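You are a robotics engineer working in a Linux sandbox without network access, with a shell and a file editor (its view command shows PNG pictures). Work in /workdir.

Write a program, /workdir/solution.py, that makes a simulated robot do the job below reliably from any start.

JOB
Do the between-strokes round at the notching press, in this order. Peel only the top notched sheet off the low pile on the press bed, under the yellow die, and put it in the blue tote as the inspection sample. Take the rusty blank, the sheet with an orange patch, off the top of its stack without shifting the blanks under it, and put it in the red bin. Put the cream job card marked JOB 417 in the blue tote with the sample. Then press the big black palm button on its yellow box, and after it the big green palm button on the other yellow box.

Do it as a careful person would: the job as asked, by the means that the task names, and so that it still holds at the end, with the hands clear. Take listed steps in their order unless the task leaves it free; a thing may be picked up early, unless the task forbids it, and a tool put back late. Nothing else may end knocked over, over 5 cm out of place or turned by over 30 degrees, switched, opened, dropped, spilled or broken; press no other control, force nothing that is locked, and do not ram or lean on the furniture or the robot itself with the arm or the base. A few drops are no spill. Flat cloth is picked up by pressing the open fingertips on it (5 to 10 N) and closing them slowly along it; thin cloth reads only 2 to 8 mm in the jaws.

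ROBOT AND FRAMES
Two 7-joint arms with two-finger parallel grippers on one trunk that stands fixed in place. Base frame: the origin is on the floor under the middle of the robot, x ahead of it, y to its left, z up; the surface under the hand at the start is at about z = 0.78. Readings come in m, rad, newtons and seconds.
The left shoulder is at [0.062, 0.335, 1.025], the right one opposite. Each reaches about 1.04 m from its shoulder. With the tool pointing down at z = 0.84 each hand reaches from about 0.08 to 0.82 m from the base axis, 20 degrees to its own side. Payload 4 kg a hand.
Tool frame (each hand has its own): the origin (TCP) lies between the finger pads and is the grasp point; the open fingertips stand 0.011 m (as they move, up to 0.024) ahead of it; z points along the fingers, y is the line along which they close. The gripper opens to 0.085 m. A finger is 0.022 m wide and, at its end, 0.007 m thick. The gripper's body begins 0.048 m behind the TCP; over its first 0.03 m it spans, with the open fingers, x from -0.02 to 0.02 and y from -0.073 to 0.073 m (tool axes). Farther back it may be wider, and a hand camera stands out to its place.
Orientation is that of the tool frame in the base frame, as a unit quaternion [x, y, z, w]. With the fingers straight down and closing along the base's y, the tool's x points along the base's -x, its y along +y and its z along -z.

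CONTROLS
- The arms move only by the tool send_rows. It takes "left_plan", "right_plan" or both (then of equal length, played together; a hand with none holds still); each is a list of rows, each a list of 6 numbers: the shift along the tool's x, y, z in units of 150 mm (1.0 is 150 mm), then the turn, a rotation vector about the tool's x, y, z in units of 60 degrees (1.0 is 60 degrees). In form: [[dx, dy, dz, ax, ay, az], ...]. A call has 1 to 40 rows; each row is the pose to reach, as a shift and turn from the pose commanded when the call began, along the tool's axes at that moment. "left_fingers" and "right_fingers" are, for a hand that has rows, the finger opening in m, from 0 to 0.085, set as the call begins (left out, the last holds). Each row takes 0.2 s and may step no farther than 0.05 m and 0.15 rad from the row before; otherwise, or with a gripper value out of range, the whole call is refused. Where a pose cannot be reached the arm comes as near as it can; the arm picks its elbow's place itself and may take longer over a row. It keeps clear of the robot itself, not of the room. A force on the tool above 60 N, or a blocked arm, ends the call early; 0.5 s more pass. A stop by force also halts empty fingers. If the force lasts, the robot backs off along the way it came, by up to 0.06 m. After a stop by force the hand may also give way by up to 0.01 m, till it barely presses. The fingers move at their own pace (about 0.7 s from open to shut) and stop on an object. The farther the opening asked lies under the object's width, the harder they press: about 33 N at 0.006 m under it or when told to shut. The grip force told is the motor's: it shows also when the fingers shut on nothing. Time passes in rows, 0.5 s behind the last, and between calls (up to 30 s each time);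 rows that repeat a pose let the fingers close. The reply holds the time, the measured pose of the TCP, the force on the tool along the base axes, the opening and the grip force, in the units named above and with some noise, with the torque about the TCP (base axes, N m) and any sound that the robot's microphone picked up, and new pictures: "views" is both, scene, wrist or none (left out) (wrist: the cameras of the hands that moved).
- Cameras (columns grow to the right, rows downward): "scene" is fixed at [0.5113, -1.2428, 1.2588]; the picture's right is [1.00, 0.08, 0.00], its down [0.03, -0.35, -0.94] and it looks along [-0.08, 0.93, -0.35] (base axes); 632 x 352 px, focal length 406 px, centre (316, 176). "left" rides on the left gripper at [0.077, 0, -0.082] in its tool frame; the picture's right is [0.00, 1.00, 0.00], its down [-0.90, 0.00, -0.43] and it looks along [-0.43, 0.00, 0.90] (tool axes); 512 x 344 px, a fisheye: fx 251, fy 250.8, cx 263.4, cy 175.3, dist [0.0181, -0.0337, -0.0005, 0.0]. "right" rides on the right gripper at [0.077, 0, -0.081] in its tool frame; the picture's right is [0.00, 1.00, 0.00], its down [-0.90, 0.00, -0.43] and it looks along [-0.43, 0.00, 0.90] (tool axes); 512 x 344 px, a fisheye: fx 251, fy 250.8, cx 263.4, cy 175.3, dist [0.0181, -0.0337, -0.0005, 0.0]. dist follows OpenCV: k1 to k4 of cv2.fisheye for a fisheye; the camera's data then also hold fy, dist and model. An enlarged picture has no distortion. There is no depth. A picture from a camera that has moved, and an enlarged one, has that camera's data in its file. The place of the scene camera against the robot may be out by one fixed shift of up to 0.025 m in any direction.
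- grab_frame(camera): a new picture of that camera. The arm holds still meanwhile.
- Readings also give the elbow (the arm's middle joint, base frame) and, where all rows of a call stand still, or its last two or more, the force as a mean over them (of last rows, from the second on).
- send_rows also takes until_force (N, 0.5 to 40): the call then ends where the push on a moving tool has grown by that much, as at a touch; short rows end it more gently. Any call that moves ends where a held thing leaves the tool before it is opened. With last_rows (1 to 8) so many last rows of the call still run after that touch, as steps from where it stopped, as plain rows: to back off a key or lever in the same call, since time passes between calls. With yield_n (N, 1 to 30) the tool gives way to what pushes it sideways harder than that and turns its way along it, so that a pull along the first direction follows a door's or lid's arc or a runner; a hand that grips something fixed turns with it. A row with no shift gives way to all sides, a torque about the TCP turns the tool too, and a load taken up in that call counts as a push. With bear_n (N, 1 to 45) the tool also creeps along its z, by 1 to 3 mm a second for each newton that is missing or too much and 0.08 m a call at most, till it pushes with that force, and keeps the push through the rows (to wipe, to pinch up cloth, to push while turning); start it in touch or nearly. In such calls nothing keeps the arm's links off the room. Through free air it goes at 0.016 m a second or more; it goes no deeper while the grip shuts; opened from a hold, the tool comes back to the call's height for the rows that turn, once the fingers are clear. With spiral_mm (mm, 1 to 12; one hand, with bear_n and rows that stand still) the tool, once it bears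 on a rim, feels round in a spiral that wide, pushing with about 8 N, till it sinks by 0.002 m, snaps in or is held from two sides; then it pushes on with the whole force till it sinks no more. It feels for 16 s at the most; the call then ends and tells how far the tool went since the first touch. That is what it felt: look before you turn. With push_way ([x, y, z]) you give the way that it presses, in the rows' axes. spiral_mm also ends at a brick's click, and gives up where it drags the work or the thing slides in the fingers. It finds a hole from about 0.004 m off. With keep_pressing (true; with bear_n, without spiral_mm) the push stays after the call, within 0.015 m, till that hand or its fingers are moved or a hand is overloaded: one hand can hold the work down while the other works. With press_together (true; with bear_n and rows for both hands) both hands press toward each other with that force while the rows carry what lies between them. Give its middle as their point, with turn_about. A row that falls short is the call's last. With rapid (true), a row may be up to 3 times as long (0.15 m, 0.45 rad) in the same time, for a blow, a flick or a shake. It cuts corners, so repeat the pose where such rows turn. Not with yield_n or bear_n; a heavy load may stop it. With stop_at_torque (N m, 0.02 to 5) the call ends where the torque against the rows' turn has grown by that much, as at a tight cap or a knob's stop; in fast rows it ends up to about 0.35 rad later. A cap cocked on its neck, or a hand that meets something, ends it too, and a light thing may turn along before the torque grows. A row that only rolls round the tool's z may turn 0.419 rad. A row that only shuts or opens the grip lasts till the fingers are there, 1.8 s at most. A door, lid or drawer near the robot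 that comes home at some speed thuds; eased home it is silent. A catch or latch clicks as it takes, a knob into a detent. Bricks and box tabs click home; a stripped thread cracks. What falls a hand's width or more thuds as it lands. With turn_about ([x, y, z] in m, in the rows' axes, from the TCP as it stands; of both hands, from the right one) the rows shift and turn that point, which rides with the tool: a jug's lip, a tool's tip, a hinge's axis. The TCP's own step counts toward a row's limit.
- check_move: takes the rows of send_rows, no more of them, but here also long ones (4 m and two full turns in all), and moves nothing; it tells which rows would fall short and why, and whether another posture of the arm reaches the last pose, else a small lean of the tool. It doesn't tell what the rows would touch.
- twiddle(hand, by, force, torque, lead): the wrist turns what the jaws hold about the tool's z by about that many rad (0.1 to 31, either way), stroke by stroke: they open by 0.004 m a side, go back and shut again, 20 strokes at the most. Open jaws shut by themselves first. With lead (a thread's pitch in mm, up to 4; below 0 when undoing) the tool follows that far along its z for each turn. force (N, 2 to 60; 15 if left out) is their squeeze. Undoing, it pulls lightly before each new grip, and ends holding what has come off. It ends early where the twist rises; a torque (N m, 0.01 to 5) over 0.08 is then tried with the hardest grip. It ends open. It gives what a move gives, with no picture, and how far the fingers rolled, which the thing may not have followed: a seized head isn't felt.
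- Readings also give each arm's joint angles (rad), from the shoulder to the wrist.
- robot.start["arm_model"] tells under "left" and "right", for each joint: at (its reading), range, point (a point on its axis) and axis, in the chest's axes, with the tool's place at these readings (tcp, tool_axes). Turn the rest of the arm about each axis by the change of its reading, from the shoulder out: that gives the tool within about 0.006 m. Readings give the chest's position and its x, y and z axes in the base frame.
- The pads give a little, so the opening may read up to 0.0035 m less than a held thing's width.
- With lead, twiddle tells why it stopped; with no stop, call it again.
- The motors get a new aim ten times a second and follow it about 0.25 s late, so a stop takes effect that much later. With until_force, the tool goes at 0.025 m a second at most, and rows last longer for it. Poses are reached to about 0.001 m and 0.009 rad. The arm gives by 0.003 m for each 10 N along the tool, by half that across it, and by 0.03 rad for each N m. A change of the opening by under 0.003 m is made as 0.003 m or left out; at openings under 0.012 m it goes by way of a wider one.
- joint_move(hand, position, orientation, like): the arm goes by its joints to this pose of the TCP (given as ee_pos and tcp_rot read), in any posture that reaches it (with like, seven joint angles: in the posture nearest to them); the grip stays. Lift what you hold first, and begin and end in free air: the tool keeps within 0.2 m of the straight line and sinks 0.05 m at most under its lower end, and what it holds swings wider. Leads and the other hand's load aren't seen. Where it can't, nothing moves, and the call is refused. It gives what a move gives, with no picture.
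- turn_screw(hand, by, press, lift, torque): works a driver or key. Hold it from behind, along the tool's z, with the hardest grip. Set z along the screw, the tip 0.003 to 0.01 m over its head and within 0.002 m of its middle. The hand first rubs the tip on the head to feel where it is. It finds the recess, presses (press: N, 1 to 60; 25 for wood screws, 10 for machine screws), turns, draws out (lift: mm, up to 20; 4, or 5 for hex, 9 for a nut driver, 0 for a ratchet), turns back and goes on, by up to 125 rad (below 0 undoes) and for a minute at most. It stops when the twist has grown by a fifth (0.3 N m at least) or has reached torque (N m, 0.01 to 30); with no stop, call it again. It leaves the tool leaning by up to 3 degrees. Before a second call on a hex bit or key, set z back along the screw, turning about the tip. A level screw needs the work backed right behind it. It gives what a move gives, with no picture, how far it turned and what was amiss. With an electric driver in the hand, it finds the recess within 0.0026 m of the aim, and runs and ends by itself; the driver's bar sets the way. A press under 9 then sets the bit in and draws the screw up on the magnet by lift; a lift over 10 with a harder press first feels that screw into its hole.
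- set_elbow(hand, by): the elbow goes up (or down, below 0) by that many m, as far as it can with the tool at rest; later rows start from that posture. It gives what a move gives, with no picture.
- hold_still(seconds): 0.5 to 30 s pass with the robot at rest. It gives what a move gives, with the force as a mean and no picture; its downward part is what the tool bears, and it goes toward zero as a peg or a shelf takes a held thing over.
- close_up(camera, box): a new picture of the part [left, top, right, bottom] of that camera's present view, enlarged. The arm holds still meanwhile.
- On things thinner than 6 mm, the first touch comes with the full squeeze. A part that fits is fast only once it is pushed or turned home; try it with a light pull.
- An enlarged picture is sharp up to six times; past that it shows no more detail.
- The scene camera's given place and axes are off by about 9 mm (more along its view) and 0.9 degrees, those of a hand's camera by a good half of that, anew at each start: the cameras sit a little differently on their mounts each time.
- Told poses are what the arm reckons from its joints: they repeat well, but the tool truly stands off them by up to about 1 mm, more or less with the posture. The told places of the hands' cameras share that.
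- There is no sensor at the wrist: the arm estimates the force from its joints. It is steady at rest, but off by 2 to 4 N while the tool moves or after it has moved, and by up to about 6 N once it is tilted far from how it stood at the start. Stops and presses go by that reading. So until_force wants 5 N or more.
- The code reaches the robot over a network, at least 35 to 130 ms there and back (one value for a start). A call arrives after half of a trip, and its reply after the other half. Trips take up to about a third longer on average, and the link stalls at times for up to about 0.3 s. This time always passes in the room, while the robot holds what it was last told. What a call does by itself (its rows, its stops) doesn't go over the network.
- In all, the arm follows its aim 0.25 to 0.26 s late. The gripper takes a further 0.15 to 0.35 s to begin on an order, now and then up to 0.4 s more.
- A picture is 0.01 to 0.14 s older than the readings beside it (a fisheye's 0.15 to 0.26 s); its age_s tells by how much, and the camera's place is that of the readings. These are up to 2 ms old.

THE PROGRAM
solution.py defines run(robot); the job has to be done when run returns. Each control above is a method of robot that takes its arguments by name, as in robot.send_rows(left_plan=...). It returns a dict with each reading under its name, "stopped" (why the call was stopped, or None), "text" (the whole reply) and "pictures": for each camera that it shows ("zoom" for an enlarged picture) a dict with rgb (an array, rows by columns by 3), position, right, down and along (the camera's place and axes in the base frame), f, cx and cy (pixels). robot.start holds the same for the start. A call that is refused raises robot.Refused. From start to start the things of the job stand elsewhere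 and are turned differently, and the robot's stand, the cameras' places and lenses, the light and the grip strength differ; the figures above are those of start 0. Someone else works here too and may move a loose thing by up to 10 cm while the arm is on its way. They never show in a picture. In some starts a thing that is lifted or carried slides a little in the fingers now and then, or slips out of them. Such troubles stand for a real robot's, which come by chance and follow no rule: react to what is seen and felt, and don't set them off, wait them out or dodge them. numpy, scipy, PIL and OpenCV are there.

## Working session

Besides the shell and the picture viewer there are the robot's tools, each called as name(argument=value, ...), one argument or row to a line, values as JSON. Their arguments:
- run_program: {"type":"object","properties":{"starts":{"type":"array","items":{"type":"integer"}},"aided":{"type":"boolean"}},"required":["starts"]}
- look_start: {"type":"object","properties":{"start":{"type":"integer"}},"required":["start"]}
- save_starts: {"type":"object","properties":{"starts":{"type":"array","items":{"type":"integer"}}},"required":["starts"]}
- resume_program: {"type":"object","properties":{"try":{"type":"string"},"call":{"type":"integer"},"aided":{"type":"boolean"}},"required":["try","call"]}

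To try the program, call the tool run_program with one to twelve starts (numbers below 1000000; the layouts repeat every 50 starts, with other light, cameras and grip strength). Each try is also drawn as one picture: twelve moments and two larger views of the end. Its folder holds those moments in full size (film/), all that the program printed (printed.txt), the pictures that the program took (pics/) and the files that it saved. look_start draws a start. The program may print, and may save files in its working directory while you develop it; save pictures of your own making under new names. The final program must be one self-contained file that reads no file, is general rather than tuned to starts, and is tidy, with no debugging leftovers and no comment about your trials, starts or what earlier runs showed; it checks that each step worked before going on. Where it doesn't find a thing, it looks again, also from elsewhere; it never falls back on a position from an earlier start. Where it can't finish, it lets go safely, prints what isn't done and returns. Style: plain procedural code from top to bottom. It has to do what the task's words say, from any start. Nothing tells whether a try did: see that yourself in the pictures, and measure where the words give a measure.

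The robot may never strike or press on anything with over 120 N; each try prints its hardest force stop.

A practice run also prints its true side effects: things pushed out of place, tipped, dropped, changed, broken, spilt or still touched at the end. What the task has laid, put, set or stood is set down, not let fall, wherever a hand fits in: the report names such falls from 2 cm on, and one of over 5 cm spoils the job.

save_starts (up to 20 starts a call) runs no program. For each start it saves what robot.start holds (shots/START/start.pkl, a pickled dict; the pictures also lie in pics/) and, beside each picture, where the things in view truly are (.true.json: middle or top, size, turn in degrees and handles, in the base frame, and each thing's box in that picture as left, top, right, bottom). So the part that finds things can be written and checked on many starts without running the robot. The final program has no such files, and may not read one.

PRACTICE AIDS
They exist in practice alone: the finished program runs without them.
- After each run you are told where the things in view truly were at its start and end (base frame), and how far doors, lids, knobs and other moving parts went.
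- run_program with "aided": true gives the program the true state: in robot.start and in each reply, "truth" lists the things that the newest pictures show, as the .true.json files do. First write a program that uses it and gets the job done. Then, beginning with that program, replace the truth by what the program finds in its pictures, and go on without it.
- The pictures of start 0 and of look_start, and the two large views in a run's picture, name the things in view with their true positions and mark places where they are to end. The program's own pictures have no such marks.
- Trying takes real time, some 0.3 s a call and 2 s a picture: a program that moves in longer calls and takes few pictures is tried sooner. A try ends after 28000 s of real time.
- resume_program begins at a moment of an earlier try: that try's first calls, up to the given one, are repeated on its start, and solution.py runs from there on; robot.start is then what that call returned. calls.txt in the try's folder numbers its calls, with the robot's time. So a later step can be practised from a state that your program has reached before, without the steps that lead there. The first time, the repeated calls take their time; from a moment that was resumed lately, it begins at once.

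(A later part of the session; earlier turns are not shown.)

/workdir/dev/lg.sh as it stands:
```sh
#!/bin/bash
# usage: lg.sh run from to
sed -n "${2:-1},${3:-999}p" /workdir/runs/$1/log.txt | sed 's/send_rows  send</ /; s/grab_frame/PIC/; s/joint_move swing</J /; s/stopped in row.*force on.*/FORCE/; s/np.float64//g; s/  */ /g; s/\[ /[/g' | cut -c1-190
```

run_program(
  starts=[281,282,283,284,285,286,287,288,289,290,291,292],
  aided=true,
)

```text
start 281: the program ran to its end; ended at 476 s after 230 calls; force stops 0; side effects: none; picture: runs/063_start281/film.png
truly, at the start (base frame, m): notched sheet middle [0.819, -0.203, 0.787], turned -77.0 degrees; dispatch tote middle [0.372, -0.434, 0.84], turned 118.0 degrees; rusty blank middle [0.702, 0.234, 0.88], turned -90.0 degrees; reject bin middle [0.318, 0.215, 0.842], turned 96.0 degrees; job card middle [0.269, -0.14, 0.811], turned -90.0 degrees; black palm button middle [0.535, -0.02, 0.849], slid to -0.0 (shut 0.0, open 0.006); green palm button middle [0.535, -0.4, 0.849], slid to -0.0 (shut 0.0, open 0.006); counter reset button middle [0.515, 0.155, 0.852], slid to -0.0 (shut 0.0, open 0.005); mode selector middle [0.53, 0.25, 0.854], turned to 0.0 degrees (shut 0.0, open 60.0); sanding block middle [0.269, -0.14, 0.795], turned -90.0 degrees; stop button middle [0.52, 0.315, 0.852], slid to -0.0 (shut 0.0, open 0.005)
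truly, at the end (base frame, m): notched sheet middle [0.389, -0.42, 0.784], turned -62.0 degrees; dispatch tote middle [0.372, -0.434, 0.84], turned 118.0 degrees; rusty blank middle [0.315, 0.218, 0.784], turned 5.0 degrees; reject bin middle [0.318, 0.215, 0.843], turned 96.0 degrees; job card middle [0.411, -0.414, 0.786], turned 118.0 degrees; black palm button middle [0.535, -0.02, 0.849], slid to -0.0 (shut 0.0, open 0.006); green palm button middle [0.535, -0.4, 0.849], slid to -0.0 (shut 0.0, open 0.006); big spanner middle [0.255, 0.674, 0.785], turned -88.0 degrees; marker pen middle [0.35, 0.65, 0.789], turned -82.0 degrees; shank nut middle [0.939, -0.249, 1.039], turned to 0.0 degrees (shut 0.0, open 360.0)
truly, parts that move: black palm button slides from 0 (shut) to 6 (open) mm: -0 at the start, -0 to 6 on the way, -0 at the end; green palm button slides from 0 (shut) to 6 (open) mm: -0 at the start, -0 to 6 on the way, -0 at the end; counter reset button slides from 0 (shut) to 5 (open) mm: -0 at the start, -0 to -0 on the way, -0 at the end; mode selector turns from 0 (shut) to 60 (open) degrees: 0 at the start, 0 to 0 on the way, 0 at the end; stop button slides from 0 (shut) to 5 (open) mm: -0 at the start, -0 to -0 on the way, -0 at the end; start button slides from 0 (shut) to 5 (open) mm: -0 at the start, -0 to -0 on the way, -0 at the end; emergency stop knob slides from 0 (shut) to 8 (open) mm: 0 at the start, 0 to 0 on the way, 0 at the end; mains isolator turns from 0 (shut) to 90 (open) degrees: 90 at the start, 90 to 90 on the way, 90 at the end
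The round is done.

start 282: the program ran to its end; ended at 393 s after 179 calls; force stops 0; side effects: none; picture: runs/063_start282/film.png
truly, at the start (base frame, m): notched sheet middle [0.819, -0.103, 0.787], turned -77.0 degrees; dispatch tote middle [0.347, -0.556, 0.84], turned 128.0 degrees; rusty blank middle [0.702, 0.334, 0.88], turned -90.0 degrees; reject bin middle [0.368, 0.18, 0.843], turned 9.0 degrees; job card middle [0.3, -0.226, 0.811], turned -90.0 degrees; black palm button middle [0.535, 0.08, 0.849], slid to -0.0 (shut 0.0, open 0.006); green palm button middle [0.535, -0.3, 0.849], slid to -0.0 (shut 0.0, open 0.006); counter reset button middle [0.515, 0.255, 0.852], slid to -0.0 (shut 0.0, open 0.005); mode selector middle [0.53, 0.35, 0.854], turned to 0.0 degrees (shut 0.0, open 60.0); sanding block middle [0.3, -0.226, 0.795], turned -90.0 degrees; steel blank middle [0.702, 0.334, 0.879], turned -91.0 degrees; steel blank middle [0.701, 0.335, 0.875], turned -92.0 degrees; steel blank middle [0.702, 0.335, 0.876], turned -91.0 degrees
truly, at the end (base frame, m): notched sheet middle [0.363, -0.544, 0.784], turned -51.0 degrees; dispatch tote middle [0.347, -0.556, 0.84], turned 128.0 degrees; rusty blank middle [0.364, 0.179, 0.784], turned -81.0 degrees; reject bin middle [0.368, 0.18, 0.843], turned 9.0 degrees; job card middle [0.33, -0.564, 0.786], turned -141.0 degrees; black palm button middle [0.535, 0.08, 0.849], slid to -0.0 (shut 0.0, open 0.006); green palm button middle [0.535, -0.3, 0.849], slid to -0.0 (shut 0.0, open 0.006); big spanner middle [0.255, 0.774, 0.785], turned -88.0 degrees; marker pen middle [0.35, 0.75, 0.789], turned -82.0 degrees; sanding block middle [0.3, -0.22, 0.795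], turned -90.0 degrees; shank nut middle [0.939, -0.149, 1.039], turned to 0.0 degrees (shut 0.0, open 360.0); emergency stop knob middle [0.535, 0.53, 0.869], slid to 0.0 (shut 0.0, open 0.008)
truly, parts that move: black palm button slides from 0 (shut) to 6 (open) mm: -0 at the start, -0 to 6 on the way, -0 at the end; green palm button slides from 0 (shut) to 6 (open) mm: -0 at the start, -0 to 6 on the way, -0 at the end; counter reset button slides from 0 (shut) to 5 (open) mm: -0 at the start, -0 to -0 on the way, -0 at the end; mode selector turns from 0 (shut) to 60 (open) degrees: 0 at the start, 0 to 0 on the way, 0 at the end; stop button slides from 0 (shut) to 5 (open) mm: -0 at the start, -0 to -0 on the way, -0 at the end; start button slides from 0 (shut) to 5 (open) mm: -0 at the start, -0 to -0 on the way, -0 at the end; emergency stop knob slides from 0 (shut) to 8 (open) mm: 0 at the start, 0 to 0 on the way, 0 at the end; mains isolator turns from 0 (shut) to 90 (open) degrees: 90 at the start, 90 to 90 on the way, 90 at the end
The round is done.

start 283: the program ran to its end; ended at 421 s after 197 calls; force stops 0; side effects: job card was dropped, not set down; job card was let fall 32 cm into its place; picture: runs/063_start283/film.png
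truly, at the start (base frame, m): notched sheet middle [0.819, -0.103, 0.787], turned -77.0 degrees; dispatch tote middle [0.34, -0.269, 0.84], turned -90.0 degrees; rusty blank middle [0.702, 0.334, 0.88], turned -90.0 degrees; reject bin middle [0.316, 0.37, 0.842], turned 59.0 degrees; job card middle [0.3, 0.061, 0.811], turned -90.0 degrees; black palm button middle [0.535, 0.08, 0.849], slid to -0.0 (shut 0.0, open 0.006); green palm button middle [0.535, -0.3, 0.849], slid to -0.0 (shut 0.0, open 0.006); counter reset button middle [0.515, 0.255, 0.852], slid to -0.0 (shut 0.0, open 0.005); sanding block middle [0.3, 0.061, 0.795], turned -90.0 degrees; mode selector middle [0.53, 0.35, 0.854], turned to 0.0 degrees (shut 0.0, open 60.0)
truly, at the end (base frame, m): notched sheet middle [0.32, -0.261, 0.784], turned 87.0 degrees; dispatch tote middle [0.337, -0.269, 0.84], turned -91.0 degrees; rusty blank middle [0.316, 0.368, 0.784], turned 149.0 degrees; reject bin middle [0.316, 0.37, 0.843], turned 59.0 degrees; job card middle [0.349, -0.312, 0.786], turned -89.0 degrees; black palm button middle [0.535, 0.08, 0.849], slid to -0.0 (shut 0.0, open 0.006); green palm button middle [0.535, -0.3, 0.849], slid to -0.0 (shut 0.0, open 0.006); big spanner middle [0.255, 0.774, 0.785], turned -88.0 degrees; marker pen middle [0.35, 0.75, 0.789], turned -82.0 degrees; emergency stop knob middle [0.535, 0.53, 0.869], slid to 0.0 (shut 0.0, open 0.008); shank nut middle [0.939, -0.149, 1.039], turned to 0.0 degrees (shut 0.0, open 360.0)
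truly, parts that move: black palm button slides from 0 (shut) to 6 (open) mm: -0 at the start, -0 to 6 on the way, -0 at the end; green palm button slides from 0 (shut) to 6 (open) mm: -0 at the start, -0 to 6 on the way, -0 at the end; counter reset button slides from 0 (shut) to 5 (open) mm: -0 at the start, -0 to -0 on the way, -0 at the end; mode selector turns from 0 (shut) to 60 (open) degrees: 0 at the start, 0 to 0 on the way, 0 at the end; stop button slides from 0 (shut) to 5 (open) mm: -0 at the start, -0 to -0 on the way, -0 at the end; emergency stop knob slides from 0 (shut) to 8 (open) mm: 0 at the start, 0 to 0 on the way, 0 at the end; start button slides from 0 (shut) to 5 (open) mm: -0 at the start, -0 to -0 on the way, -0 at the end; mains isolator turns from 0 (shut) to 90 (open) degrees: 90 at the start, 90 to 90 on the way, 90 at the end
The round is done.

start 284: the program ran to its end; ended at 443 s after 209 calls; force stops 0; side effects: none; picture: runs/063_start284/film.png
truly, at the start (base frame, m): notched sheet middle [0.819, -0.103, 0.787], turned -77.0 degrees; dispatch tote middle [0.363, -0.555, 0.84], turned 160.0 degrees; rusty blank middle [0.702, 0.334, 0.88], turned -90.0 degrees; reject bin middle [0.321, 0.164, 0.843], turned -112.0 degrees; job card middle [0.3, -0.213, 0.811], turned -90.0 degrees; black palm button middle [0.535, 0.08, 0.849], slid to -0.0 (shut 0.0, open 0.006); green palm button middle [0.535, -0.3, 0.849], slid to -0.0 (shut 0.0, open 0.006); counter reset button middle [0.515, 0.255, 0.852], slid to -0.0 (shut 0.0, open 0.005); sanding block middle [0.3, -0.213, 0.795], turned -90.0 degrees; mode selector middle [0.53, 0.35, 0.854], turned to 0.0 degrees (shut 0.0, open 60.0);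 steel blank middle [0.702, 0.334, 0.879], turned -91.0 degrees; steel blank middle [0.702, 0.334, 0.879], turned -91.0 degrees; steel blank middle [0.701, 0.335, 0.875], turned -92.0 degrees; steel blank middle [0.702, 0.336, 0.876], turned -91.0 degrees; stop button middle [0.52, 0.415, 0.852], slid to -0.0 (shut 0.0, open 0.005); strapped blank bundle middle [0.703, 0.336, 0.859], turned -92.0 degrees
truly, at the end (base frame, m): notched sheet middle [0.36, -0.575, 0.784], turned 158.0 degrees; dispatch tote middle [0.363, -0.555, 0.84], turned 160.0 degrees; rusty blank middle [0.32, 0.162, 0.784], turned 159.0 degrees; reject bin middle [0.321, 0.164, 0.843], turned -112.0 degrees; job card middle [0.361, -0.566, 0.786], turned -111.0 degrees; black palm button middle [0.535, 0.08, 0.849], slid to -0.0 (shut 0.0, open 0.006); green palm button middle [0.535, -0.3, 0.849], slid to -0.0 (shut 0.0, open 0.006); big spanner middle [0.255, 0.774, 0.785], turned -88.0 degrees; marker pen middle [0.35, 0.75, 0.789], turned -82.0 degrees; sanding block middle [0.302, -0.208, 0.795], turned -91.0 degrees; shank nut middle [0.939, -0.149, 1.039], turned to 0.0 degrees (shut 0.0, open 360.0); emergency stop knob middle [0.535, 0.53, 0.869], slid to 0.0 (shut 0.0, open 0.008)
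truly, parts that move: black palm button slides from 0 (shut) to 6 (open) mm: -0 at the start, -0 to 6 on the way, -0 at the end; green palm button slides from 0 (shut) to 6 (open) mm: -0 at the start, -0 to 6 on the way, -0 at the end; counter reset button slides from 0 (shut) to 5 (open) mm: -0 at the start, -0 to -0 on the way, -0 at the end; mode selector turns from 0 (shut) to 60 (open) degrees: 0 at the start, 0 to 0 on the way, 0 at the end; stop button slides from 0 (shut) to 5 (open) mm: -0 at the start, -0 to -0 on the way, -0 at the end; start button slides from 0 (shut) to 5 (open) mm: -0 at the start, -0 to -0 on the way, -0 at the end; emergency stop knob slides from 0 (shut) to 8 (open) mm: 0 at the start, 0 to 0 on the way, 0 at the end; mains isolator turns from 0 (shut) to 90 (open) degrees: 90 at the start, 90 to 90 on the way, 90 at the end
The round is done.

start 285: the program ran to its end; ended at 433 s after 205 calls; force stops 0; side effects: none; picture: runs/063_start285/film.png
truly, at the start (base frame, m): notched sheet middle [0.869, -0.003, 0.787], turned -77.0 degrees; dispatch tote middle [0.433, -0.445, 0.84], turned 63.0 degrees; rusty blank middle [0.752, 0.434, 0.88], turned -90.0 degrees; reject bin middle [0.385, 0.191, 0.842], turned -61.0 degrees; job card middle [0.35, -0.018, 0.811], turned -90.0 degrees; black palm button middle [0.585, 0.18, 0.849], slid to -0.0 (shut 0.0, open 0.006); green palm button middle [0.585, -0.2, 0.849], slid to -0.0 (shut 0.0, open 0.006); sanding block middle [0.35, -0.018, 0.795], turned -90.0 degrees
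truly, at the end (base frame, m): notched sheet middle [0.445, -0.459, 0.784], turned -117.0 degrees; dispatch tote middle [0.433, -0.445, 0.84], turned 63.0 degrees; rusty blank middle [0.387, 0.185, 0.784], turned -152.0 degrees; reject bin middle [0.385, 0.191, 0.843], turned -61.0 degrees; job card middle [0.462, -0.387, 0.786], turned -117.0 degrees; black palm button middle [0.585, 0.18, 0.849], slid to -0.0 (shut 0.0, open 0.006); green palm button middle [0.585, -0.2, 0.849], slid to -0.0 (shut 0.0, open 0.006); sanding block middle [0.35, -0.021, 0.795], turned -90.0 degrees; big spanner middle [0.305, 0.874, 0.785], turned -88.0 degrees
truly, parts that move: black palm button slides from 0 (shut) to 6 (open) mm: -0 at the start, -0 to 6 on the way, -0 at the end; green palm button slides from 0 (shut) to 6 (open) mm: -0 at the start, -0 to 6 on the way, -0 at the end; counter reset button slides from 0 (shut) to 5 (open) mm: -0 at the start, -0 to -0 on the way, -0 at the end; mode selector turns from 0 (shut) to 60 (open) degrees: 0 at the start, 0 to 0 on the way, 0 at the end; stop button slides from 0 (shut) to 5 (open) mm: -0 at the start, -0 to -0 on the way, -0 at the end; start button slides from 0 (shut) to 5 (open) mm: -0 at the start, -0 to -0 on the way, -0 at the end; emergency stop knob slides from 0 (shut) to 8 (open) mm: 0 at the start, 0 to 0 on the way, 0 at the end; mains isolator turns from 0 (shut) to 90 (open) degrees: 90 at the start, 90 to 90 on the way, 90 at the end
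The round is done.

start 286: the program ran to its end; ended at 405 s after 186 calls; force stops 0; side effects: none; picture: runs/063_start286/film.png
truly, at the start (base frame, m): notched sheet middle [0.819, -0.153, 0.787], turned -77.0 degrees; dispatch tote middle [0.334, -0.418, 0.84], turned 96.0 degrees; rusty blank middle [0.702, 0.284, 0.88], turned -90.0 degrees; reject bin middle [0.346, 0.3, 0.842], turned -1.0 degrees; job card middle [0.3, -0.039, 0.811], turned -90.0 degrees; black palm button middle [0.535, 0.03, 0.849], slid to -0.0 (shut 0.0, open 0.006); green palm button middle [0.535, -0.35, 0.849], slid to -0.0 (shut 0.0, open 0.006); counter reset button middle [0.515, 0.205, 0.852], slid to -0.0 (shut 0.0, open 0.005); mode selector middle [0.53, 0.3, 0.854], turned to 0.0 degrees (shut 0.0, open 60.0); stop button middle [0.52, 0.365, 0.852], slid to -0.0 (shut 0.0, open 0.005); steel blank middle [0.702, 0.284, 0.879], turned -91.0 degrees; steel blank middle [0.702, 0.284, 0.879], turned -91.0 degrees; steel blank middle [0.701, 0.285, 0.875], turned -92.0 degrees; steel blank middle [0.702, 0.285, 0.876], turned -91.0 degrees; start button middle [0.52, 0.415, 0.852], slid to -0.0 (shut 0.0, open 0.005); sanding block middle [0.3, -0.039, 0.795], turned -90.0 degrees
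truly, at the end (base frame, m): notched sheet middle [0.318, -0.417, 0.784], turned 97.0 degrees; dispatch tote middle [0.334, -0.418, 0.84], turned 96.0 degrees; rusty blank middle [0.34, 0.3, 0.784], turned -90.0 degrees; reject bin middle [0.346, 0.3, 0.843], turned -1.0 degrees; job card middle [0.324, -0.354, 0.786], turned -171.0 degrees; black palm button middle [0.535, 0.03, 0.849], slid to -0.0 (shut 0.0, open 0.006); green palm button middle [0.535, -0.35, 0.849], slid to -0.0 (shut 0.0, open 0.006); big spanner middle [0.255, 0.724, 0.785], turned -88.0 degrees; marker pen middle [0.35, 0.7, 0.789], turned -82.0 degrees; shank nut middle [0.939, -0.199, 1.039], turned to 0.0 degrees (shut 0.0, open 360.0)
truly, parts that move: black palm button slides from 0 (shut) to 6 (open) mm: -0 at the start, -0 to 6 on the way, -0 at the end; green palm button slides from 0 (shut) to 6 (open) mm: -0 at the start, -0 to 6 on the way, -0 at the end; counter reset button slides from 0 (shut) to 5 (open) mm: -0 at the start, -0 to -0 on the way, -0 at the end; mode selector turns from 0 (shut) to 60 (open) degrees: 0 at the start, 0 to 0 on the way, 0 at the end; stop button slides from 0 (shut) to 5 (open) mm: -0 at the start, -0 to -0 on the way, -0 at the end; start button slides from 0 (shut) to 5 (open) mm: -0 at the start, -0 to -0 on the way, -0 at the end; emergency stop knob slides from 0 (shut) to 8 (open) mm: 0 at the start, 0 to 0 on the way, 0 at the end; mains isolator turns from 0 (shut) to 90 (open) degrees: 90 at the start, 90 to 90 on the way, 90 at the end
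The round is done.

start 287: the program ran to its end; ended at 508 s after 239 calls; force stops 0; side effects: none; picture: runs/063_start287/film.png
truly, at the start (base frame, m): notched sheet middle [0.819, -0.153, 0.787], turned -77.0 degrees; dispatch tote middle [0.36, -0.458, 0.84], turned -147.0 degrees; rusty blank middle [0.702, 0.284, 0.88], turned -90.0 degrees; reject bin middle [0.338, 0.315, 0.842], turned -98.0 degrees; job card middle [0.3, 0.013, 0.811], turned -90.0 degrees; black palm button middle [0.535, 0.03, 0.849], slid to -0.0 (shut 0.0, open 0.006); green palm button middle [0.535, -0.35, 0.849], slid to -0.0 (shut 0.0, open 0.006); counter reset button middle [0.515, 0.205, 0.852], slid to -0.0 (shut 0.0, open 0.005); mode selector middle [0.53, 0.3, 0.854], turned to 0.0 degrees (shut 0.0, open 60.0); sanding block middle [0.3, 0.013, 0.795], turned -90.0 degrees; stop button middle [0.52, 0.365, 0.852], slid to -0.0 (shut 0.0, open 0.005); steel blank middle [0.702, 0.284, 0.879], turned -91.0 degrees; steel blank middle [0.702, 0.284, 0.879], turned -91.0 degrees; steel blank middle [0.702, 0.284, 0.878], turned -91.0 degrees; steel blank middle [0.702, 0.284, 0.877], turned -91.0 degrees; steel blank middle [0.701, 0.285, 0.875], turned -92.0 degrees
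truly, at the end (base frame, m): notched sheet middle [0.363, -0.479, 0.784], turned -147.0 degrees; dispatch tote middle [0.36, -0.458, 0.84], turned -147.0 degrees; rusty blank middle [0.339, 0.321, 0.784], turned -8.0 degrees; reject bin middle [0.338, 0.315, 0.843], turned -98.0 degrees; job card middle [0.409, -0.423, 0.786], turned 124.0 degrees; black palm button middle [0.535, 0.03, 0.849], slid to -0.0 (shut 0.0, open 0.006); green palm button middle [0.535, -0.35, 0.849], slid to -0.0 (shut 0.0, open 0.006); big spanner middle [0.255, 0.724, 0.785], turned -88.0 degrees; marker pen middle [0.35, 0.7, 0.789], turned -82.0 degrees; shank nut middle [0.939, -0.199, 1.039], turned to 0.0 degrees (shut 0.0, open 360.0)
truly, parts that move: black palm button slides from 0 (shut) to 6 (open) mm: -0 at the start, -0 to 6 on the way, -0 at the end; green palm button slides from 0 (shut) to 6 (open) mm: -0 at the start, -0 to 6 on the way, -0 at the end; counter reset button slides from 0 (shut) to 5 (open) mm: -0 at the start, -0 to -0 on the way, -0 at the end; mode selector turns from 0 (shut) to 60 (open) degrees: 0 at the start, 0 to 0 on the way, 0 at the end; stop button slides from 0 (shut) to 5 (open) mm: -0 at the start, -0 to -0 on the way, -0 at the end; start button slides from 0 (shut) to 5 (open) mm: -0 at the start, -0 to -0 on the way, -0 at the end; emergency stop knob slides from 0 (shut) to 8 (open) mm: 0 at the start, 0 to 0 on the way, 0 at the end; mains isolator turns from 0 (shut) to 90 (open) degrees: 90 at the start, 90 to 90 on the way, 90 at the end
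The round is done.

start 288: the program ran to its end; ended at 431 s after 203 calls; force stops 0; side effects: none; picture: runs/063_start288/film.png
truly, at the start (base frame, m): notched sheet middle [0.819, -0.103, 0.787], turned -77.0 degrees; dispatch tote middle [0.367, -0.309, 0.84], turned 71.0 degrees; rusty blank middle [0.702, 0.334, 0.88], turned -90.0 degrees; reject bin middle [0.285, 0.346, 0.842], turned 178.0 degrees; job card middle [0.3, 0.076, 0.811], turned -90.0 degrees; black palm button middle [0.535, 0.08, 0.849], slid to -0.0 (shut 0.0, open 0.006); green palm button middle [0.535, -0.3, 0.849], slid to -0.0 (shut 0.0, open 0.006); counter reset button middle [0.515, 0.255, 0.852], slid to -0.0 (shut 0.0, open 0.005); mode selector middle [0.53, 0.35, 0.854], turned to 0.0 degrees (shut 0.0, open 60.0); stop button middle [0.52, 0.415, 0.852], slid to -0.0 (shut 0.0, open 0.005); sanding block middle [0.3, 0.076, 0.795], turned -90.0 degrees; start button middle [0.52, 0.465, 0.852], slid to -0.0 (shut 0.0, open 0.005); steel blank middle [0.702, 0.334, 0.879], turned -91.0 degrees; steel blank middle [0.701, 0.335, 0.875], turned -92.0 degrees; steel blank middle [0.702, 0.336, 0.876], turned -91.0 degrees; strapped blank bundle middle [0.703, 0.336, 0.859], turned -92.0 degrees
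truly, at the end (base frame, m): notched sheet middle [0.388, -0.316, 0.784], turned -109.0 degrees; dispatch tote middle [0.367, -0.309, 0.84], turned 71.0 degrees; rusty blank middle [0.285, 0.352, 0.784], turned 88.0 degrees; reject bin middle [0.285, 0.346, 0.843], turned 178.0 degrees; job card middle [0.386, -0.247, 0.786], turned -109.0 degrees; black palm button middle [0.535, 0.08, 0.849], slid to -0.0 (shut 0.0, open 0.006); green palm button middle [0.535, -0.3, 0.849], slid to -0.0 (shut 0.0, open 0.006); big spanner middle [0.255, 0.774, 0.785], turned -88.0 degrees; marker pen middle [0.35, 0.75, 0.789], turned -82.0 degrees; shank nut middle [0.939, -0.149, 1.039], turned to 0.0 degrees (shut 0.0, open 360.0); emergency stop knob middle [0.535, 0.53, 0.869], slid to 0.0 (shut 0.0, open 0.008)
truly, parts that move: black palm button slides from 0 (shut) to 6 (open) mm: -0 at the start, -0 to 6 on the way, -0 at the end; green palm button slides from 0 (shut) to 6 (open) mm: -0 at the start, -0 to 6 on the way, -0 at the end; counter reset button slides from 0 (shut) to 5 (open) mm: -0 at the start, -0 to -0 on the way, -0 at the end; mode selector turns from 0 (shut) to 60 (open) degrees: 0 at the start, 0 to 0 on the way, 0 at the end; stop button slides from 0 (shut) to 5 (open) mm: -0 at the start, -0 to -0 on the way, -0 at the end; start button slides from 0 (shut) to 5 (open) mm: -0 at the start, -0 to -0 on the way, -0 at the end; emergency stop knob slides from 0 (shut) to 8 (open) mm: 0 at the start, 0 to 0 on the way, 0 at the end; mains isolator turns from 0 (shut) to 90 (open) degrees: 90 at the start, 90 to 90 on the way, 90 at the end
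The round is done.

start 289: the program ran to its end; ended at 451 s after 202 calls; force stops 0; side effects: none; picture: runs/063_start289/film.png
truly, at the start (base frame, m): notched sheet middle [0.869, -0.203, 0.787], turned -77.0 degrees; dispatch tote middle [0.408, -0.399, 0.84], turned 66.0 degrees; rusty blank middle [0.752, 0.234, 0.88], turned -90.0 degrees; reject bin middle [0.377, 0.142, 0.842], turned 179.0 degrees; job card middle [0.35, -0.054, 0.811], turned -90.0 degrees; black palm button middle [0.585, -0.02, 0.849], slid to -0.0 (shut 0.0, open 0.006); green palm button middle [0.585, -0.4, 0.849], slid to -0.0 (shut 0.0, open 0.006); counter reset button middle [0.565, 0.155, 0.852], slid to -0.0 (shut 0.0, open 0.005); mode selector middle [0.58, 0.25, 0.854], turned to 0.0 degrees (shut 0.0, open 60.0); sanding block middle [0.35, -0.054, 0.795], turned -90.0 degrees; stop button middle [0.57, 0.315, 0.852], slid to -0.0 (shut 0.0, open 0.005); steel blank middle [0.752, 0.234, 0.879], turned -91.0 degrees; steel blank middle [0.752, 0.234, 0.879], turned -91.0 degrees; start button middle [0.57, 0.365, 0.852], slid to -0.0 (shut 0.0, open 0.005); steel blank middle [0.751, 0.235, 0.875], turned -92.0 degrees; steel blank middle [0.752, 0.236, 0.876], turned -91.0 degrees
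truly, at the end (base frame, m): notched sheet middle [0.427, -0.405, 0.784], turned -113.0 degrees; dispatch tote middle [0.408, -0.399, 0.84], turned 66.0 degrees; rusty blank middle [0.381, 0.143, 0.784], turned -92.0 degrees; reject bin middle [0.378, 0.142, 0.843], turned 179.0 degrees; job card middle [0.381, -0.455, 0.786], turned 157.0 degrees; black palm button middle [0.585, -0.02, 0.849], slid to -0.0 (shut 0.0, open 0.006); green palm button middle [0.585, -0.4, 0.849], slid to -0.0 (shut 0.0, open 0.006); big spanner middle [0.305, 0.674, 0.785], turned -88.0 degrees; marker pen middle [0.4, 0.65, 0.789], turned -82.0 degrees
truly, parts that move: black palm button slides from 0 (shut) to 6 (open) mm: -0 at the start, -0 to 6 on the way, -0 at the end; green palm button slides from 0 (shut) to 6 (open) mm: -0 at the start, -0 to 6 on the way, -0 at the end; counter reset button slides from 0 (shut) to 5 (open) mm: -0 at the start, -0 to -0 on the way, -0 at the end; mode selector turns from 0 (shut) to 60 (open) degrees: 0 at the start, 0 to 0 on the way, 0 at the end; stop button slides from 0 (shut) to 5 (open) mm: -0 at the start, -0 to -0 on the way, -0 at the end; start button slides from 0 (shut) to 5 (open) mm: -0 at the start, -0 to -0 on the way, -0 at the end; emergency stop knob slides from 0 (shut) to 8 (open) mm: 0 at the start, 0 to 0 on the way, 0 at the end; mains isolator turns from 0 (shut) to 90 (open) degrees: 90 at the start, 90 to 90 on the way, 90 at the end
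The round is done.

start 290: the program ran to its end; ended at 390 s after 173 calls; force stops 0; side effects: none; picture: runs/063_start290/film.png
truly, at the start (base frame, m): notched sheet middle [0.819, -0.203, 0.787], turned -77.0 degrees; dispatch tote middle [0.343, -0.365, 0.84], turned 85.0 degrees; rusty blank middle [0.702, 0.234, 0.88], turned -90.0 degrees; reject bin middle [0.397, 0.261, 0.842], turned -178.0 degrees; job card middle [0.3, -0.052, 0.811], turned -90.0 degrees; black palm button middle [0.535, -0.02, 0.849], slid to -0.0 (shut 0.0, open 0.006); green palm button middle [0.535, -0.4, 0.849], slid to -0.0 (shut 0.0, open 0.006); counter reset button middle [0.515, 0.155, 0.852], slid to -0.0 (shut 0.0, open 0.005); mode selector middle [0.53, 0.25, 0.854], turned to 0.0 degrees (shut 0.0, open 60.0); stop button middle [0.52, 0.315, 0.852], slid to -0.0 (shut 0.0, open 0.005); start button middle [0.52, 0.365, 0.852], slid to -0.0 (shut 0.0, open 0.005); steel blank middle [0.702, 0.234, 0.879], turned -91.0 degrees; steel blank middle [0.702, 0.234, 0.879], turned -91.0 degrees; steel blank middle [0.703, 0.234, 0.877], turned -91.0 degrees; steel blank middle [0.701, 0.235, 0.875], turned -92.0 degrees; steel blank middle [0.702, 0.235, 0.876], turned -91.0 degrees
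truly, at the end (base frame, m): notched sheet middle [0.325, -0.361, 0.784], turned 86.0 degrees; dispatch tote middle [0.343, -0.365, 0.84], turned 85.0 degrees; rusty blank middle [0.397, 0.262, 0.784], turned -88.0 degrees; reject bin middle [0.397, 0.261, 0.843], turned -178.0 degrees; job card middle [0.345, -0.297, 0.786], turned 176.0 degrees; black palm button middle [0.535, -0.02, 0.849], slid to -0.0 (shut 0.0, open 0.006); green palm button middle [0.535, -0.4, 0.849], slid to -0.0 (shut 0.0, open 0.006); big spanner middle [0.255, 0.674, 0.785], turned -88.0 degrees; shank nut middle [0.939, -0.249, 1.039], turned to 0.0 degrees (shut 0.0, open 360.0)
truly, parts that move: black palm button slides from 0 (shut) to 6 (open) mm: -0 at the start, -0 to 6 on the way, -0 at the end; green palm button slides from 0 (shut) to 6 (open) mm: -0 at the start, -0 to 6 on the way, -0 at the end; counter reset button slides from 0 (shut) to 5 (open) mm: -0 at the start, -0 to -0 on the way, -0 at the end; mode selector turns from 0 (shut) to 60 (open) degrees: 0 at the start, 0 to 0 on the way, 0 at the end; stop button slides from 0 (shut) to 5 (open) mm: -0 at the start, -0 to -0 on the way, -0 at the end; start button slides from 0 (shut) to 5 (open) mm: -0 at the start, -0 to -0 on the way, -0 at the end; emergency stop knob slides from 0 (shut) to 8 (open) mm: 0 at the start, 0 to 0 on the way, 0 at the end; mains isolator turns from 0 (shut) to 90 (open) degrees: 90 at the start, 90 to 90 on the way, 90 at the end
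The round is done.

start 291: the program ran to its end; ended at 447 s after 207 calls; force stops 0; side effects: none; picture: runs/063_start291/film.png
truly, at the start (base frame, m): notched sheet middle [0.819, -0.103, 0.787], turned -77.0 degrees; dispatch tote middle [0.461, -0.138, 0.84], turned 180.0 degrees; rusty blank middle [0.702, 0.334, 0.88], turned -90.0 degrees; reject bin middle [0.353, 0.472, 0.842], turned 90.0 degrees; job card middle [0.3, 0.054, 0.811], turned -90.0 degrees; black palm button middle [0.535, 0.08, 0.849], slid to -0.0 (shut 0.0, open 0.006); green palm button middle [0.535, -0.3, 0.849], slid to -0.0 (shut 0.0, open 0.006); counter reset button middle [0.515, 0.255, 0.852], slid to -0.0 (shut 0.0, open 0.005); mode selector middle [0.53, 0.35, 0.854], turned to 0.0 degrees (shut 0.0, open 60.0); stop button middle [0.52, 0.415, 0.852], slid to -0.0 (shut 0.0, open 0.005); start button middle [0.52, 0.465, 0.852], slid to -0.0 (shut 0.0, open 0.005); mains isolator middle [0.43, -0.78, 0.863], turned to 90.0 degrees (shut 0.0, open 90.0); sanding block middle [0.3, 0.054, 0.795], turned -90.0 degrees; emergency stop knob middle [0.535, 0.53, 0.869], slid to 0.0 (shut 0.0, open 0.008); steel blank middle [0.702, 0.334, 0.879], turned -91.0 degrees; steel blank middle [0.702, 0.334, 0.879], turned -91.0 degrees
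truly, at the end (base frame, m): notched sheet middle [0.49, -0.155, 0.784], turned 179.0 degrees; dispatch tote middle [0.461, -0.138, 0.84], turned 180.0 degrees; rusty blank middle [0.353, 0.476, 0.784], turned -1.0 degrees; reject bin middle [0.353, 0.472, 0.843], turned 90.0 degrees; job card middle [0.524, -0.14, 0.786], turned -91.0 degrees; black palm button middle [0.535, 0.08, 0.849], slid to -0.0 (shut 0.0, open 0.006); green palm button middle [0.535, -0.3, 0.849], slid to -0.0 (shut 0.0, open 0.006); big spanner middle [0.255, 0.774, 0.785], turned -88.0 degrees; marker pen middle [0.35, 0.75, 0.789], turned -82.0 degrees; emergency stop knob middle [0.535, 0.53, 0.869], slid to 0.0 (shut 0.0, open 0.008); shank nut middle [0.939, -0.149, 1.039], turned to 0.0 degrees (shut 0.0, open 360.0)
truly, parts that move: black palm button slides from 0 (shut) to 6 (open) mm: -0 at the start, -0 to 6 on the way, -0 at the end; green palm button slides from 0 (shut) to 6 (open) mm: -0 at the start, -0 to 6 on the way, -0 at the end; counter reset button slides from 0 (shut) to 5 (open) mm: -0 at the start, -0 to -0 on the way, -0 at the end; mode selector turns from 0 (shut) to 60 (open) degrees: 0 at the start, 0 to 0 on the way, 0 at the end; stop button slides from 0 (shut) to 5 (open) mm: -0 at the start, -0 to -0 on the way, -0 at the end; start button slides from 0 (shut) to 5 (open) mm: -0 at the start, -0 to -0 on the way, -0 at the end; mains isolator turns from 0 (shut) to 90 (open) degrees: 90 at the start, 90 to 90 on the way, 90 at the end; emergency stop knob slides from 0 (shut) to 8 (open) mm: 0 at the start, 0 to 0 on the way, 0 at the end
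The round is done.

start 292: the program ran to its end; ended at 498 s after 230 calls; force stops 0; side effects: none; picture: runs/063_start292/film.png
truly, at the start (base frame, m): notched sheet middle [0.819, -0.153, 0.787], turned -77.0 degrees; dispatch tote middle [0.338, -0.63, 0.84], turned 164.0 degrees; rusty blank middle [0.702, 0.284, 0.88], turned -90.0 degrees; reject bin middle [0.46, -0.102, 0.842], turned 84.0 degrees; job card middle [0.3, -0.27, 0.811], turned -90.0 degrees; black palm button middle [0.535, 0.03, 0.849], slid to -0.0 (shut 0.0, open 0.006); green palm button middle [0.535, -0.35, 0.849], slid to -0.0 (shut 0.0, open 0.006); sanding block middle [0.3, -0.27, 0.795], turned -90.0 degrees; counter reset button middle [0.515, 0.205, 0.852], slid to -0.0 (shut 0.0, open 0.005)
truly, at the end (base frame, m): notched sheet middle [0.376, -0.622, 0.784], turned 164.0 degrees; dispatch tote middle [0.338, -0.63, 0.84], turned 164.0 degrees; rusty blank middle [0.461, -0.105, 0.784], turned 174.0 degrees; reject bin middle [0.46, -0.102, 0.843], turned 84.0 degrees; job card middle [0.4, -0.647, 0.786], turned 167.0 degrees; black palm button middle [0.535, 0.03, 0.849], slid to -0.0 (shut 0.0, open 0.006); green palm button middle [0.535, -0.35, 0.849], slid to -0.0 (shut 0.0, open 0.006); big spanner middle [0.255, 0.724, 0.785], turned -88.0 degrees; sanding block middle [0.301, -0.275, 0.795], turned -90.0 degrees; shank nut middle [0.939, -0.199, 1.039], turned to 0.0 degrees (shut 0.0, open 360.0)
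truly, parts that move: black palm button slides from 0 (shut) to 6 (open) mm: -0 at the start, -0 to 6 on the way, -0 at the end; green palm button slides from 0 (shut) to 6 (open) mm: -0 at the start, -0 to 6 on the way, -0 at the end; counter reset button slides from 0 (shut) to 5 (open) mm: -0 at the start, -0 to -0 on the way, -0 at the end; mode selector turns from 0 (shut) to 60 (open) degrees: 0 at the start, 0 to 0 on the way, 0 at the end; stop button slides from 0 (shut) to 5 (open) mm: -0 at the start, -0 to -0 on the way, -0 at the end; start button slides from 0 (shut) to 5 (open) mm: -0 at the start, -0 to -0 on the way, -0 at the end; emergency stop knob slides from 0 (shut) to 8 (open) mm: 0 at the start, 0 to 0 on the way, 0 at the end; mains isolator turns from 0 (shut) to 90 (open) degrees: 90 at the start, 90 to 90 on the way, 90 at the end
The round is done.
```

```bash
cd /workdir && cat dev/lg.sh | tail -2; n=$(grep -n "^GRIP" runs/063_start283/log.txt | tail -1 | cut -d: -f1); tail -n +$n runs/063_start283/log.txt | grep -vE "^(QUALITY|EDGES)|ERR (blue|red)" | sed 's/np.float64//g; s/  */ /g; s/\[ /[/g' | cut -c1-190 | head -60
```

```text
# usage: lg.sh run from to
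sed -n "${2:-1},${3:-999}p" /workdir/runs/$1/log.txt | sed 's/send_rows  send</ /; s/grab_frame/PIC/; s/joint_move swing</J /; s/stopped in row.*force on.*/FORCE/; s/np.float64//g; s/  */ /g; s/\[ /[/g' | cut -c1-190
GRIP ['right', (-0.24347407640925667), 50, 1, 0, 0.0] 3.7851532546712328
139 333.4 l joint_move joints_to<travel<use_only [0.2498 0.6598 1.1802] F [-0.1 -0.2 1.6] w 0.016 0.2 [-0.7 0. 0.4 1.4 -0. 1.5 0. ] 
140 338.7 r joint_move joints_to<travel<approach [0.2142 0.0601 1.1295] F [-0.7 0.6 -1.1] w 0.016 0.2 [1.2 0. -0. 1.6 -0. 1.2 -1.1] 
142 339.8 r grab_frame look<approach<transfer [0.2145 0.0599 1.1296] F [-0.5 0.5 -1.1] w 0.016 0.2 
 ERR job card [-0.5 -2.2] 0.4
143 342.5 r send_rows send<move<approach [0.2147 0.0577 0.9221] F [-0.3 1.9 0.2] w 0.03 0.0 
145 343.6 r grab_frame look<approach<transfer [0.2149 0.0577 0.9226] F [-0.3 1.8 0.1] w 0.03 0.1 
 ERR job card [-1.1 -2.1] 0.4
146 346.0 r send_rows send<move<slide_to [0.3093 0.0586 0.8475] F [-1.1 2.4 -1. ] w 0.03 0.0 
147 348.1 r send_rows send<lower<touch [0.3091 0.059 0.8381] F [-1.1 0.4 0. ] w 0.03 0.1 the force on the tool change
148 349.2 r send_rows send<slide_to<draw_out [0.3093 0.059 0.8378] F [-1.3 -1.5 5.2] w 0.03 0.5 
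149 351.1 r send_rows send<slide_to<draw_out [0.293 0.0599 0.8378] F [1.3 0. 5.3] w 0.03 0.3 
150 352.1 r send_rows send<slide_to<draw_out [0.2919 0.0595 0.8602] F [-1.4 0.5 0.4] w 0.03 0.0 
151 353.4 r send_rows send<move<draw_out [0.2139 0.0571 0.9219] F [-0.9 2.3 -0.6] w 0.03 0.1 
 ERR job card [3. -2.2] 0.4
153 354.5 r grab_frame look<draw_out<transfer [0.2142 0.0572 0.9215] F [-1. 2.3 -0.6] w 0.03 0.0 
 TRUE job card [0.284, 0.061, 0.811] -90.0 tilt 0
 ERR job card [-1. -1.5] 0.4
CORK 0.3152102116705866 [0. -0.0005 -0.002 ] -0.7072706981765009
154 361.8 r send_rows send<move<pinch_up [0.2289 0.0592 0.8488] F [-0.8 0.6 -0.7] w 0.0328 0.2 
155 363.4 r send_rows send<move<pinch_up [0.2494 0.0595 0.8246] F [-2. 2.4 0.1] w 0.0328 0.0 
156 365.2 r send_rows send<lower<touch [0.2505 0.0601 0.8183] F [-2.3 1.2 1. ] w 0.0332 0.6 the force on the tool change
157 366.4 r send_rows send<pinch_up<transfer [0.25 0.0599 0.8184] F [-1.4 0.5 3.8] w 0.0336 1.9 
158 367.9 r send_rows send<pinch_up<transfer [0.2508 0.0601 0.8249] F [-1. 0.1 15.4] w 0.0192 39.9 
159 369.2 r send_rows pinch_up<transfer [0.2623 0.0586 0.8923] F [-1.7 1.4 -1.8] w 0.0013 31.9 the held thing left the tool
 HELD job card [0.001 0.005 0.058]
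160 372.4 r send_rows send<move<rise [0.2623 0.0591 1.1304] F [-0.3 1.3 -0.2] w 0.0013 31.8 
 HELD job card [0. 0.005 0.058]
PUT 2 66 True [2.15, 2.45, 2.59, 3.04, 3.27, 3.27, 3.76, 4.45, 4.5, 4.52, 4.63, 4.66, 4.82, 5.42]
161 375.6 r joint_move joints_to<travel<hover [0.3445 -0.2985 1.1675] F [-0.2 0.1 0. ] w 0.0 27.9 [0.3 -0.1 0. 1.5 0.2 1.7 -0.2] the held thing left the tool heard: thud
TROUBLE the right arm was stopped on its way (stopped (right hand): the held thing left the tool; the commanded pose is now the measured one)
163 376.7 r grab_frame look<seen_in<transfer [0.3445 -0.2976 1.1673] F [-0.3 0.2 -0.4] w 0.0 28.4 
 TRUE job card [0.349, -0.312, 0.786] -89.0 tilt 0
IN BOX card 69 336
164 380.2 r joint_move joints_to<travel<use_only [0.2504 -0.6594 1.1797] F [0.5 -0.5 -1. ] w 0.0 27.9 [-0.7 0. 0.4 1.4 -0. 1.5 0. ] 
165 384.2 l joint_move joints_to<travel<press_button [0.5133 0.0778 1.1298] F [-0.4 0.9 2.7] w 0.016 0.0 [0.5 0.2 0. 1.4 -0. 1.1 -0.5] 
166 385.7 l send_rows send<move<press_button [0.5148 0.0773 1.001 ] F [-1.4 -0.2 2.2] w 0.0853 0.2 
168 386.8 l grab_frame look<press_button [0.5149 0.0773 1.0015] F [-1.4 -0.1 2.2] w 0.0853 0.0 
 TRUE sanding block [0.294, 0.061, 0.795] -88.0 tilt 0
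 ERR black [-0.2 -2.1] 0.0
169 389.6 l send_rows send<move<push_home [0.534 0.0776 0.8875] F [-0.2 -0.8 2.4] w 0.0 28.8 
170 390.5 l send_rows send<push_home<press_button [0.5343 0.0774 0.8805] F [-0.6 0.5 5.7] w 0.0 30.4 
171 391.5 l send_rows send<push_home<press_button [0.5343 0.0774 0.8782] F [-1.4 1.1 6.7] w 0.0 30.0 
172 392.4 l send_rows send<push_home<press_button [0.5342 0.0777 0.8761] F [-2. 0.8 8.8] w 0.0 29.8 heard: click
173 393.4 l send_rows send<push_home<press_button [0.5341 0.0774 0.8752] F [-3.1 1.6 11.7] w 0.0 29.2 
174 394.3 l send_rows send<push_home<press_button [0.5341 0.0774 0.8752] F [-4.4 2.2 16. ] w 0.0 30.4 
175 395.7 l send_rows send<push_home<press_button [0.5345 0.0774 0.9113] F [-0.5 -0.2 2.5] w 0.0 28.6 
176 398.4 l send_rows send<move<rise [0.5343 0.0796 1.1305] F [-0.3 -0.9 3. ] w 0.0 28.3 
177 399.4 l send_rows send<move<rise [0.5347 0.0768 1.1288] F [-0.7 0.7 2.7] w 0.0 27.8 
178 403.3 l joint_move joints_to<travel<use_only [0.2497 0.6602 1.1802] F [-0.4 -1.6 2.1] w 0.0 28.3 [-0.5 0. 0.6 1.4 -0. 1.5 0. ] 
179 406.6 r joint_move joints_to<travel<press_button [0.5146 -0.3022 1.1304] F [-2. 0.2 -1.1] w 0.0 28.7 [-0. 0.1 -0.1 1.6 0. 1.1 -0.1] 
180 408.2 r send_rows send<move<press_button [0.5156 -0.3027 1.0012] F [-0.9 0.1 -0.6] w 0.0853 0.0 
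182 409.2 r grab_frame look<press_button [0.5156 -0.3027 1.0017] F [-0.9 0.1 -0.5] w 0.0853 0.1 
 TRUE notched sheet [0.816, -0.1, 0.786] -79.0 tilt 0
 ERR green [-0.6 -1.8] 0.0
183 412.0 r send_rows send<move<push_home [0.5341 -0.3016 0.8867] F [-0.2 0.9 -0.2] w 0.0 30.5 
184 412.9 r send_rows send<push_home<press_button [0.5341 -0.3013 0.8798] F [0. -1.2 2.6] w 0.0 29.5 
185 413.9 r send_rows send<push_home<press_button [0.5341 -0.3015 0.878 ] F [-2.4 -0.9 5.5] w 0.0 30.0 
186 414.8 r send_rows send<push_home<press_button [0.5339 -0.3015 0.8757] F [-2.6 -1. 7.1] w 0.0 30.1 heard: click
187 415.8 r send_rows send<push_home<press_button [0.5339 -0.3013 0.8751] F [-4. -0.8 11. ] w 0.0 30.1 
```

```bash
cd /workdir && for d in runs/063_start*; do echo "== $d pinches $(grep -c 'send<move<pinch_up' $d/log.txt) slides $(grep -c 'send<slide_to' $d/log.txt) search $(grep -c 'look_from<search' $d/log.txt)"; grep -E "TROUBLE|thud|IN BOX card" $d/log.txt | cut -c1-150; done
```

```text
== runs/063_start281 pinches 8 slides 24 search 0
IN BOX card 101 780
== runs/063_start282 pinches 6 slides 12 search 0
IN BOX card 39 267
== runs/063_start283 pinches 6 slides 15 search 0
161 375.6 r joint_move joints_to<travel<hover [ 0.3445 -0.2985  1.1675] F [-0.2  0.1  0. ] w 0.0 27.9 [ 0.3 -0.1  0.   1.5  0.2  1.7 -0.2] the held th
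TROUBLE the right arm was stopped on its way (stopped (right hand): the held thing left the tool; the commanded pose is now the measured one)
IN BOX card 69 336
== runs/063_start284 pinches 6 slides 15 search 4
IN BOX card 69 580
== runs/063_start285 pinches 6 slides 15 search 0
IN BOX card 58 158
== runs/063_start286 pinches 6 slides 9 search 0
TROUBLE the right arm's move was refused (it found no way there; nothing moved)
IN BOX card 96 636
== runs/063_start287 pinches 7 slides 24 search 6
IN BOX card 44 670
== runs/063_start288 pinches 6 slides 15 search 0
IN BOX card 100 283
== runs/063_start289 pinches 6 slides 9 search 20
IN BOX card 75 433
== runs/063_start290 pinches 6 slides 9 search 2
IN BOX card 63 194
== runs/063_start291 pinches 6 slides 15 search 2
IN BOX card 67 498
== runs/063_start292 pinches 6 slides 12 search 24
IN BOX card 113 449
```

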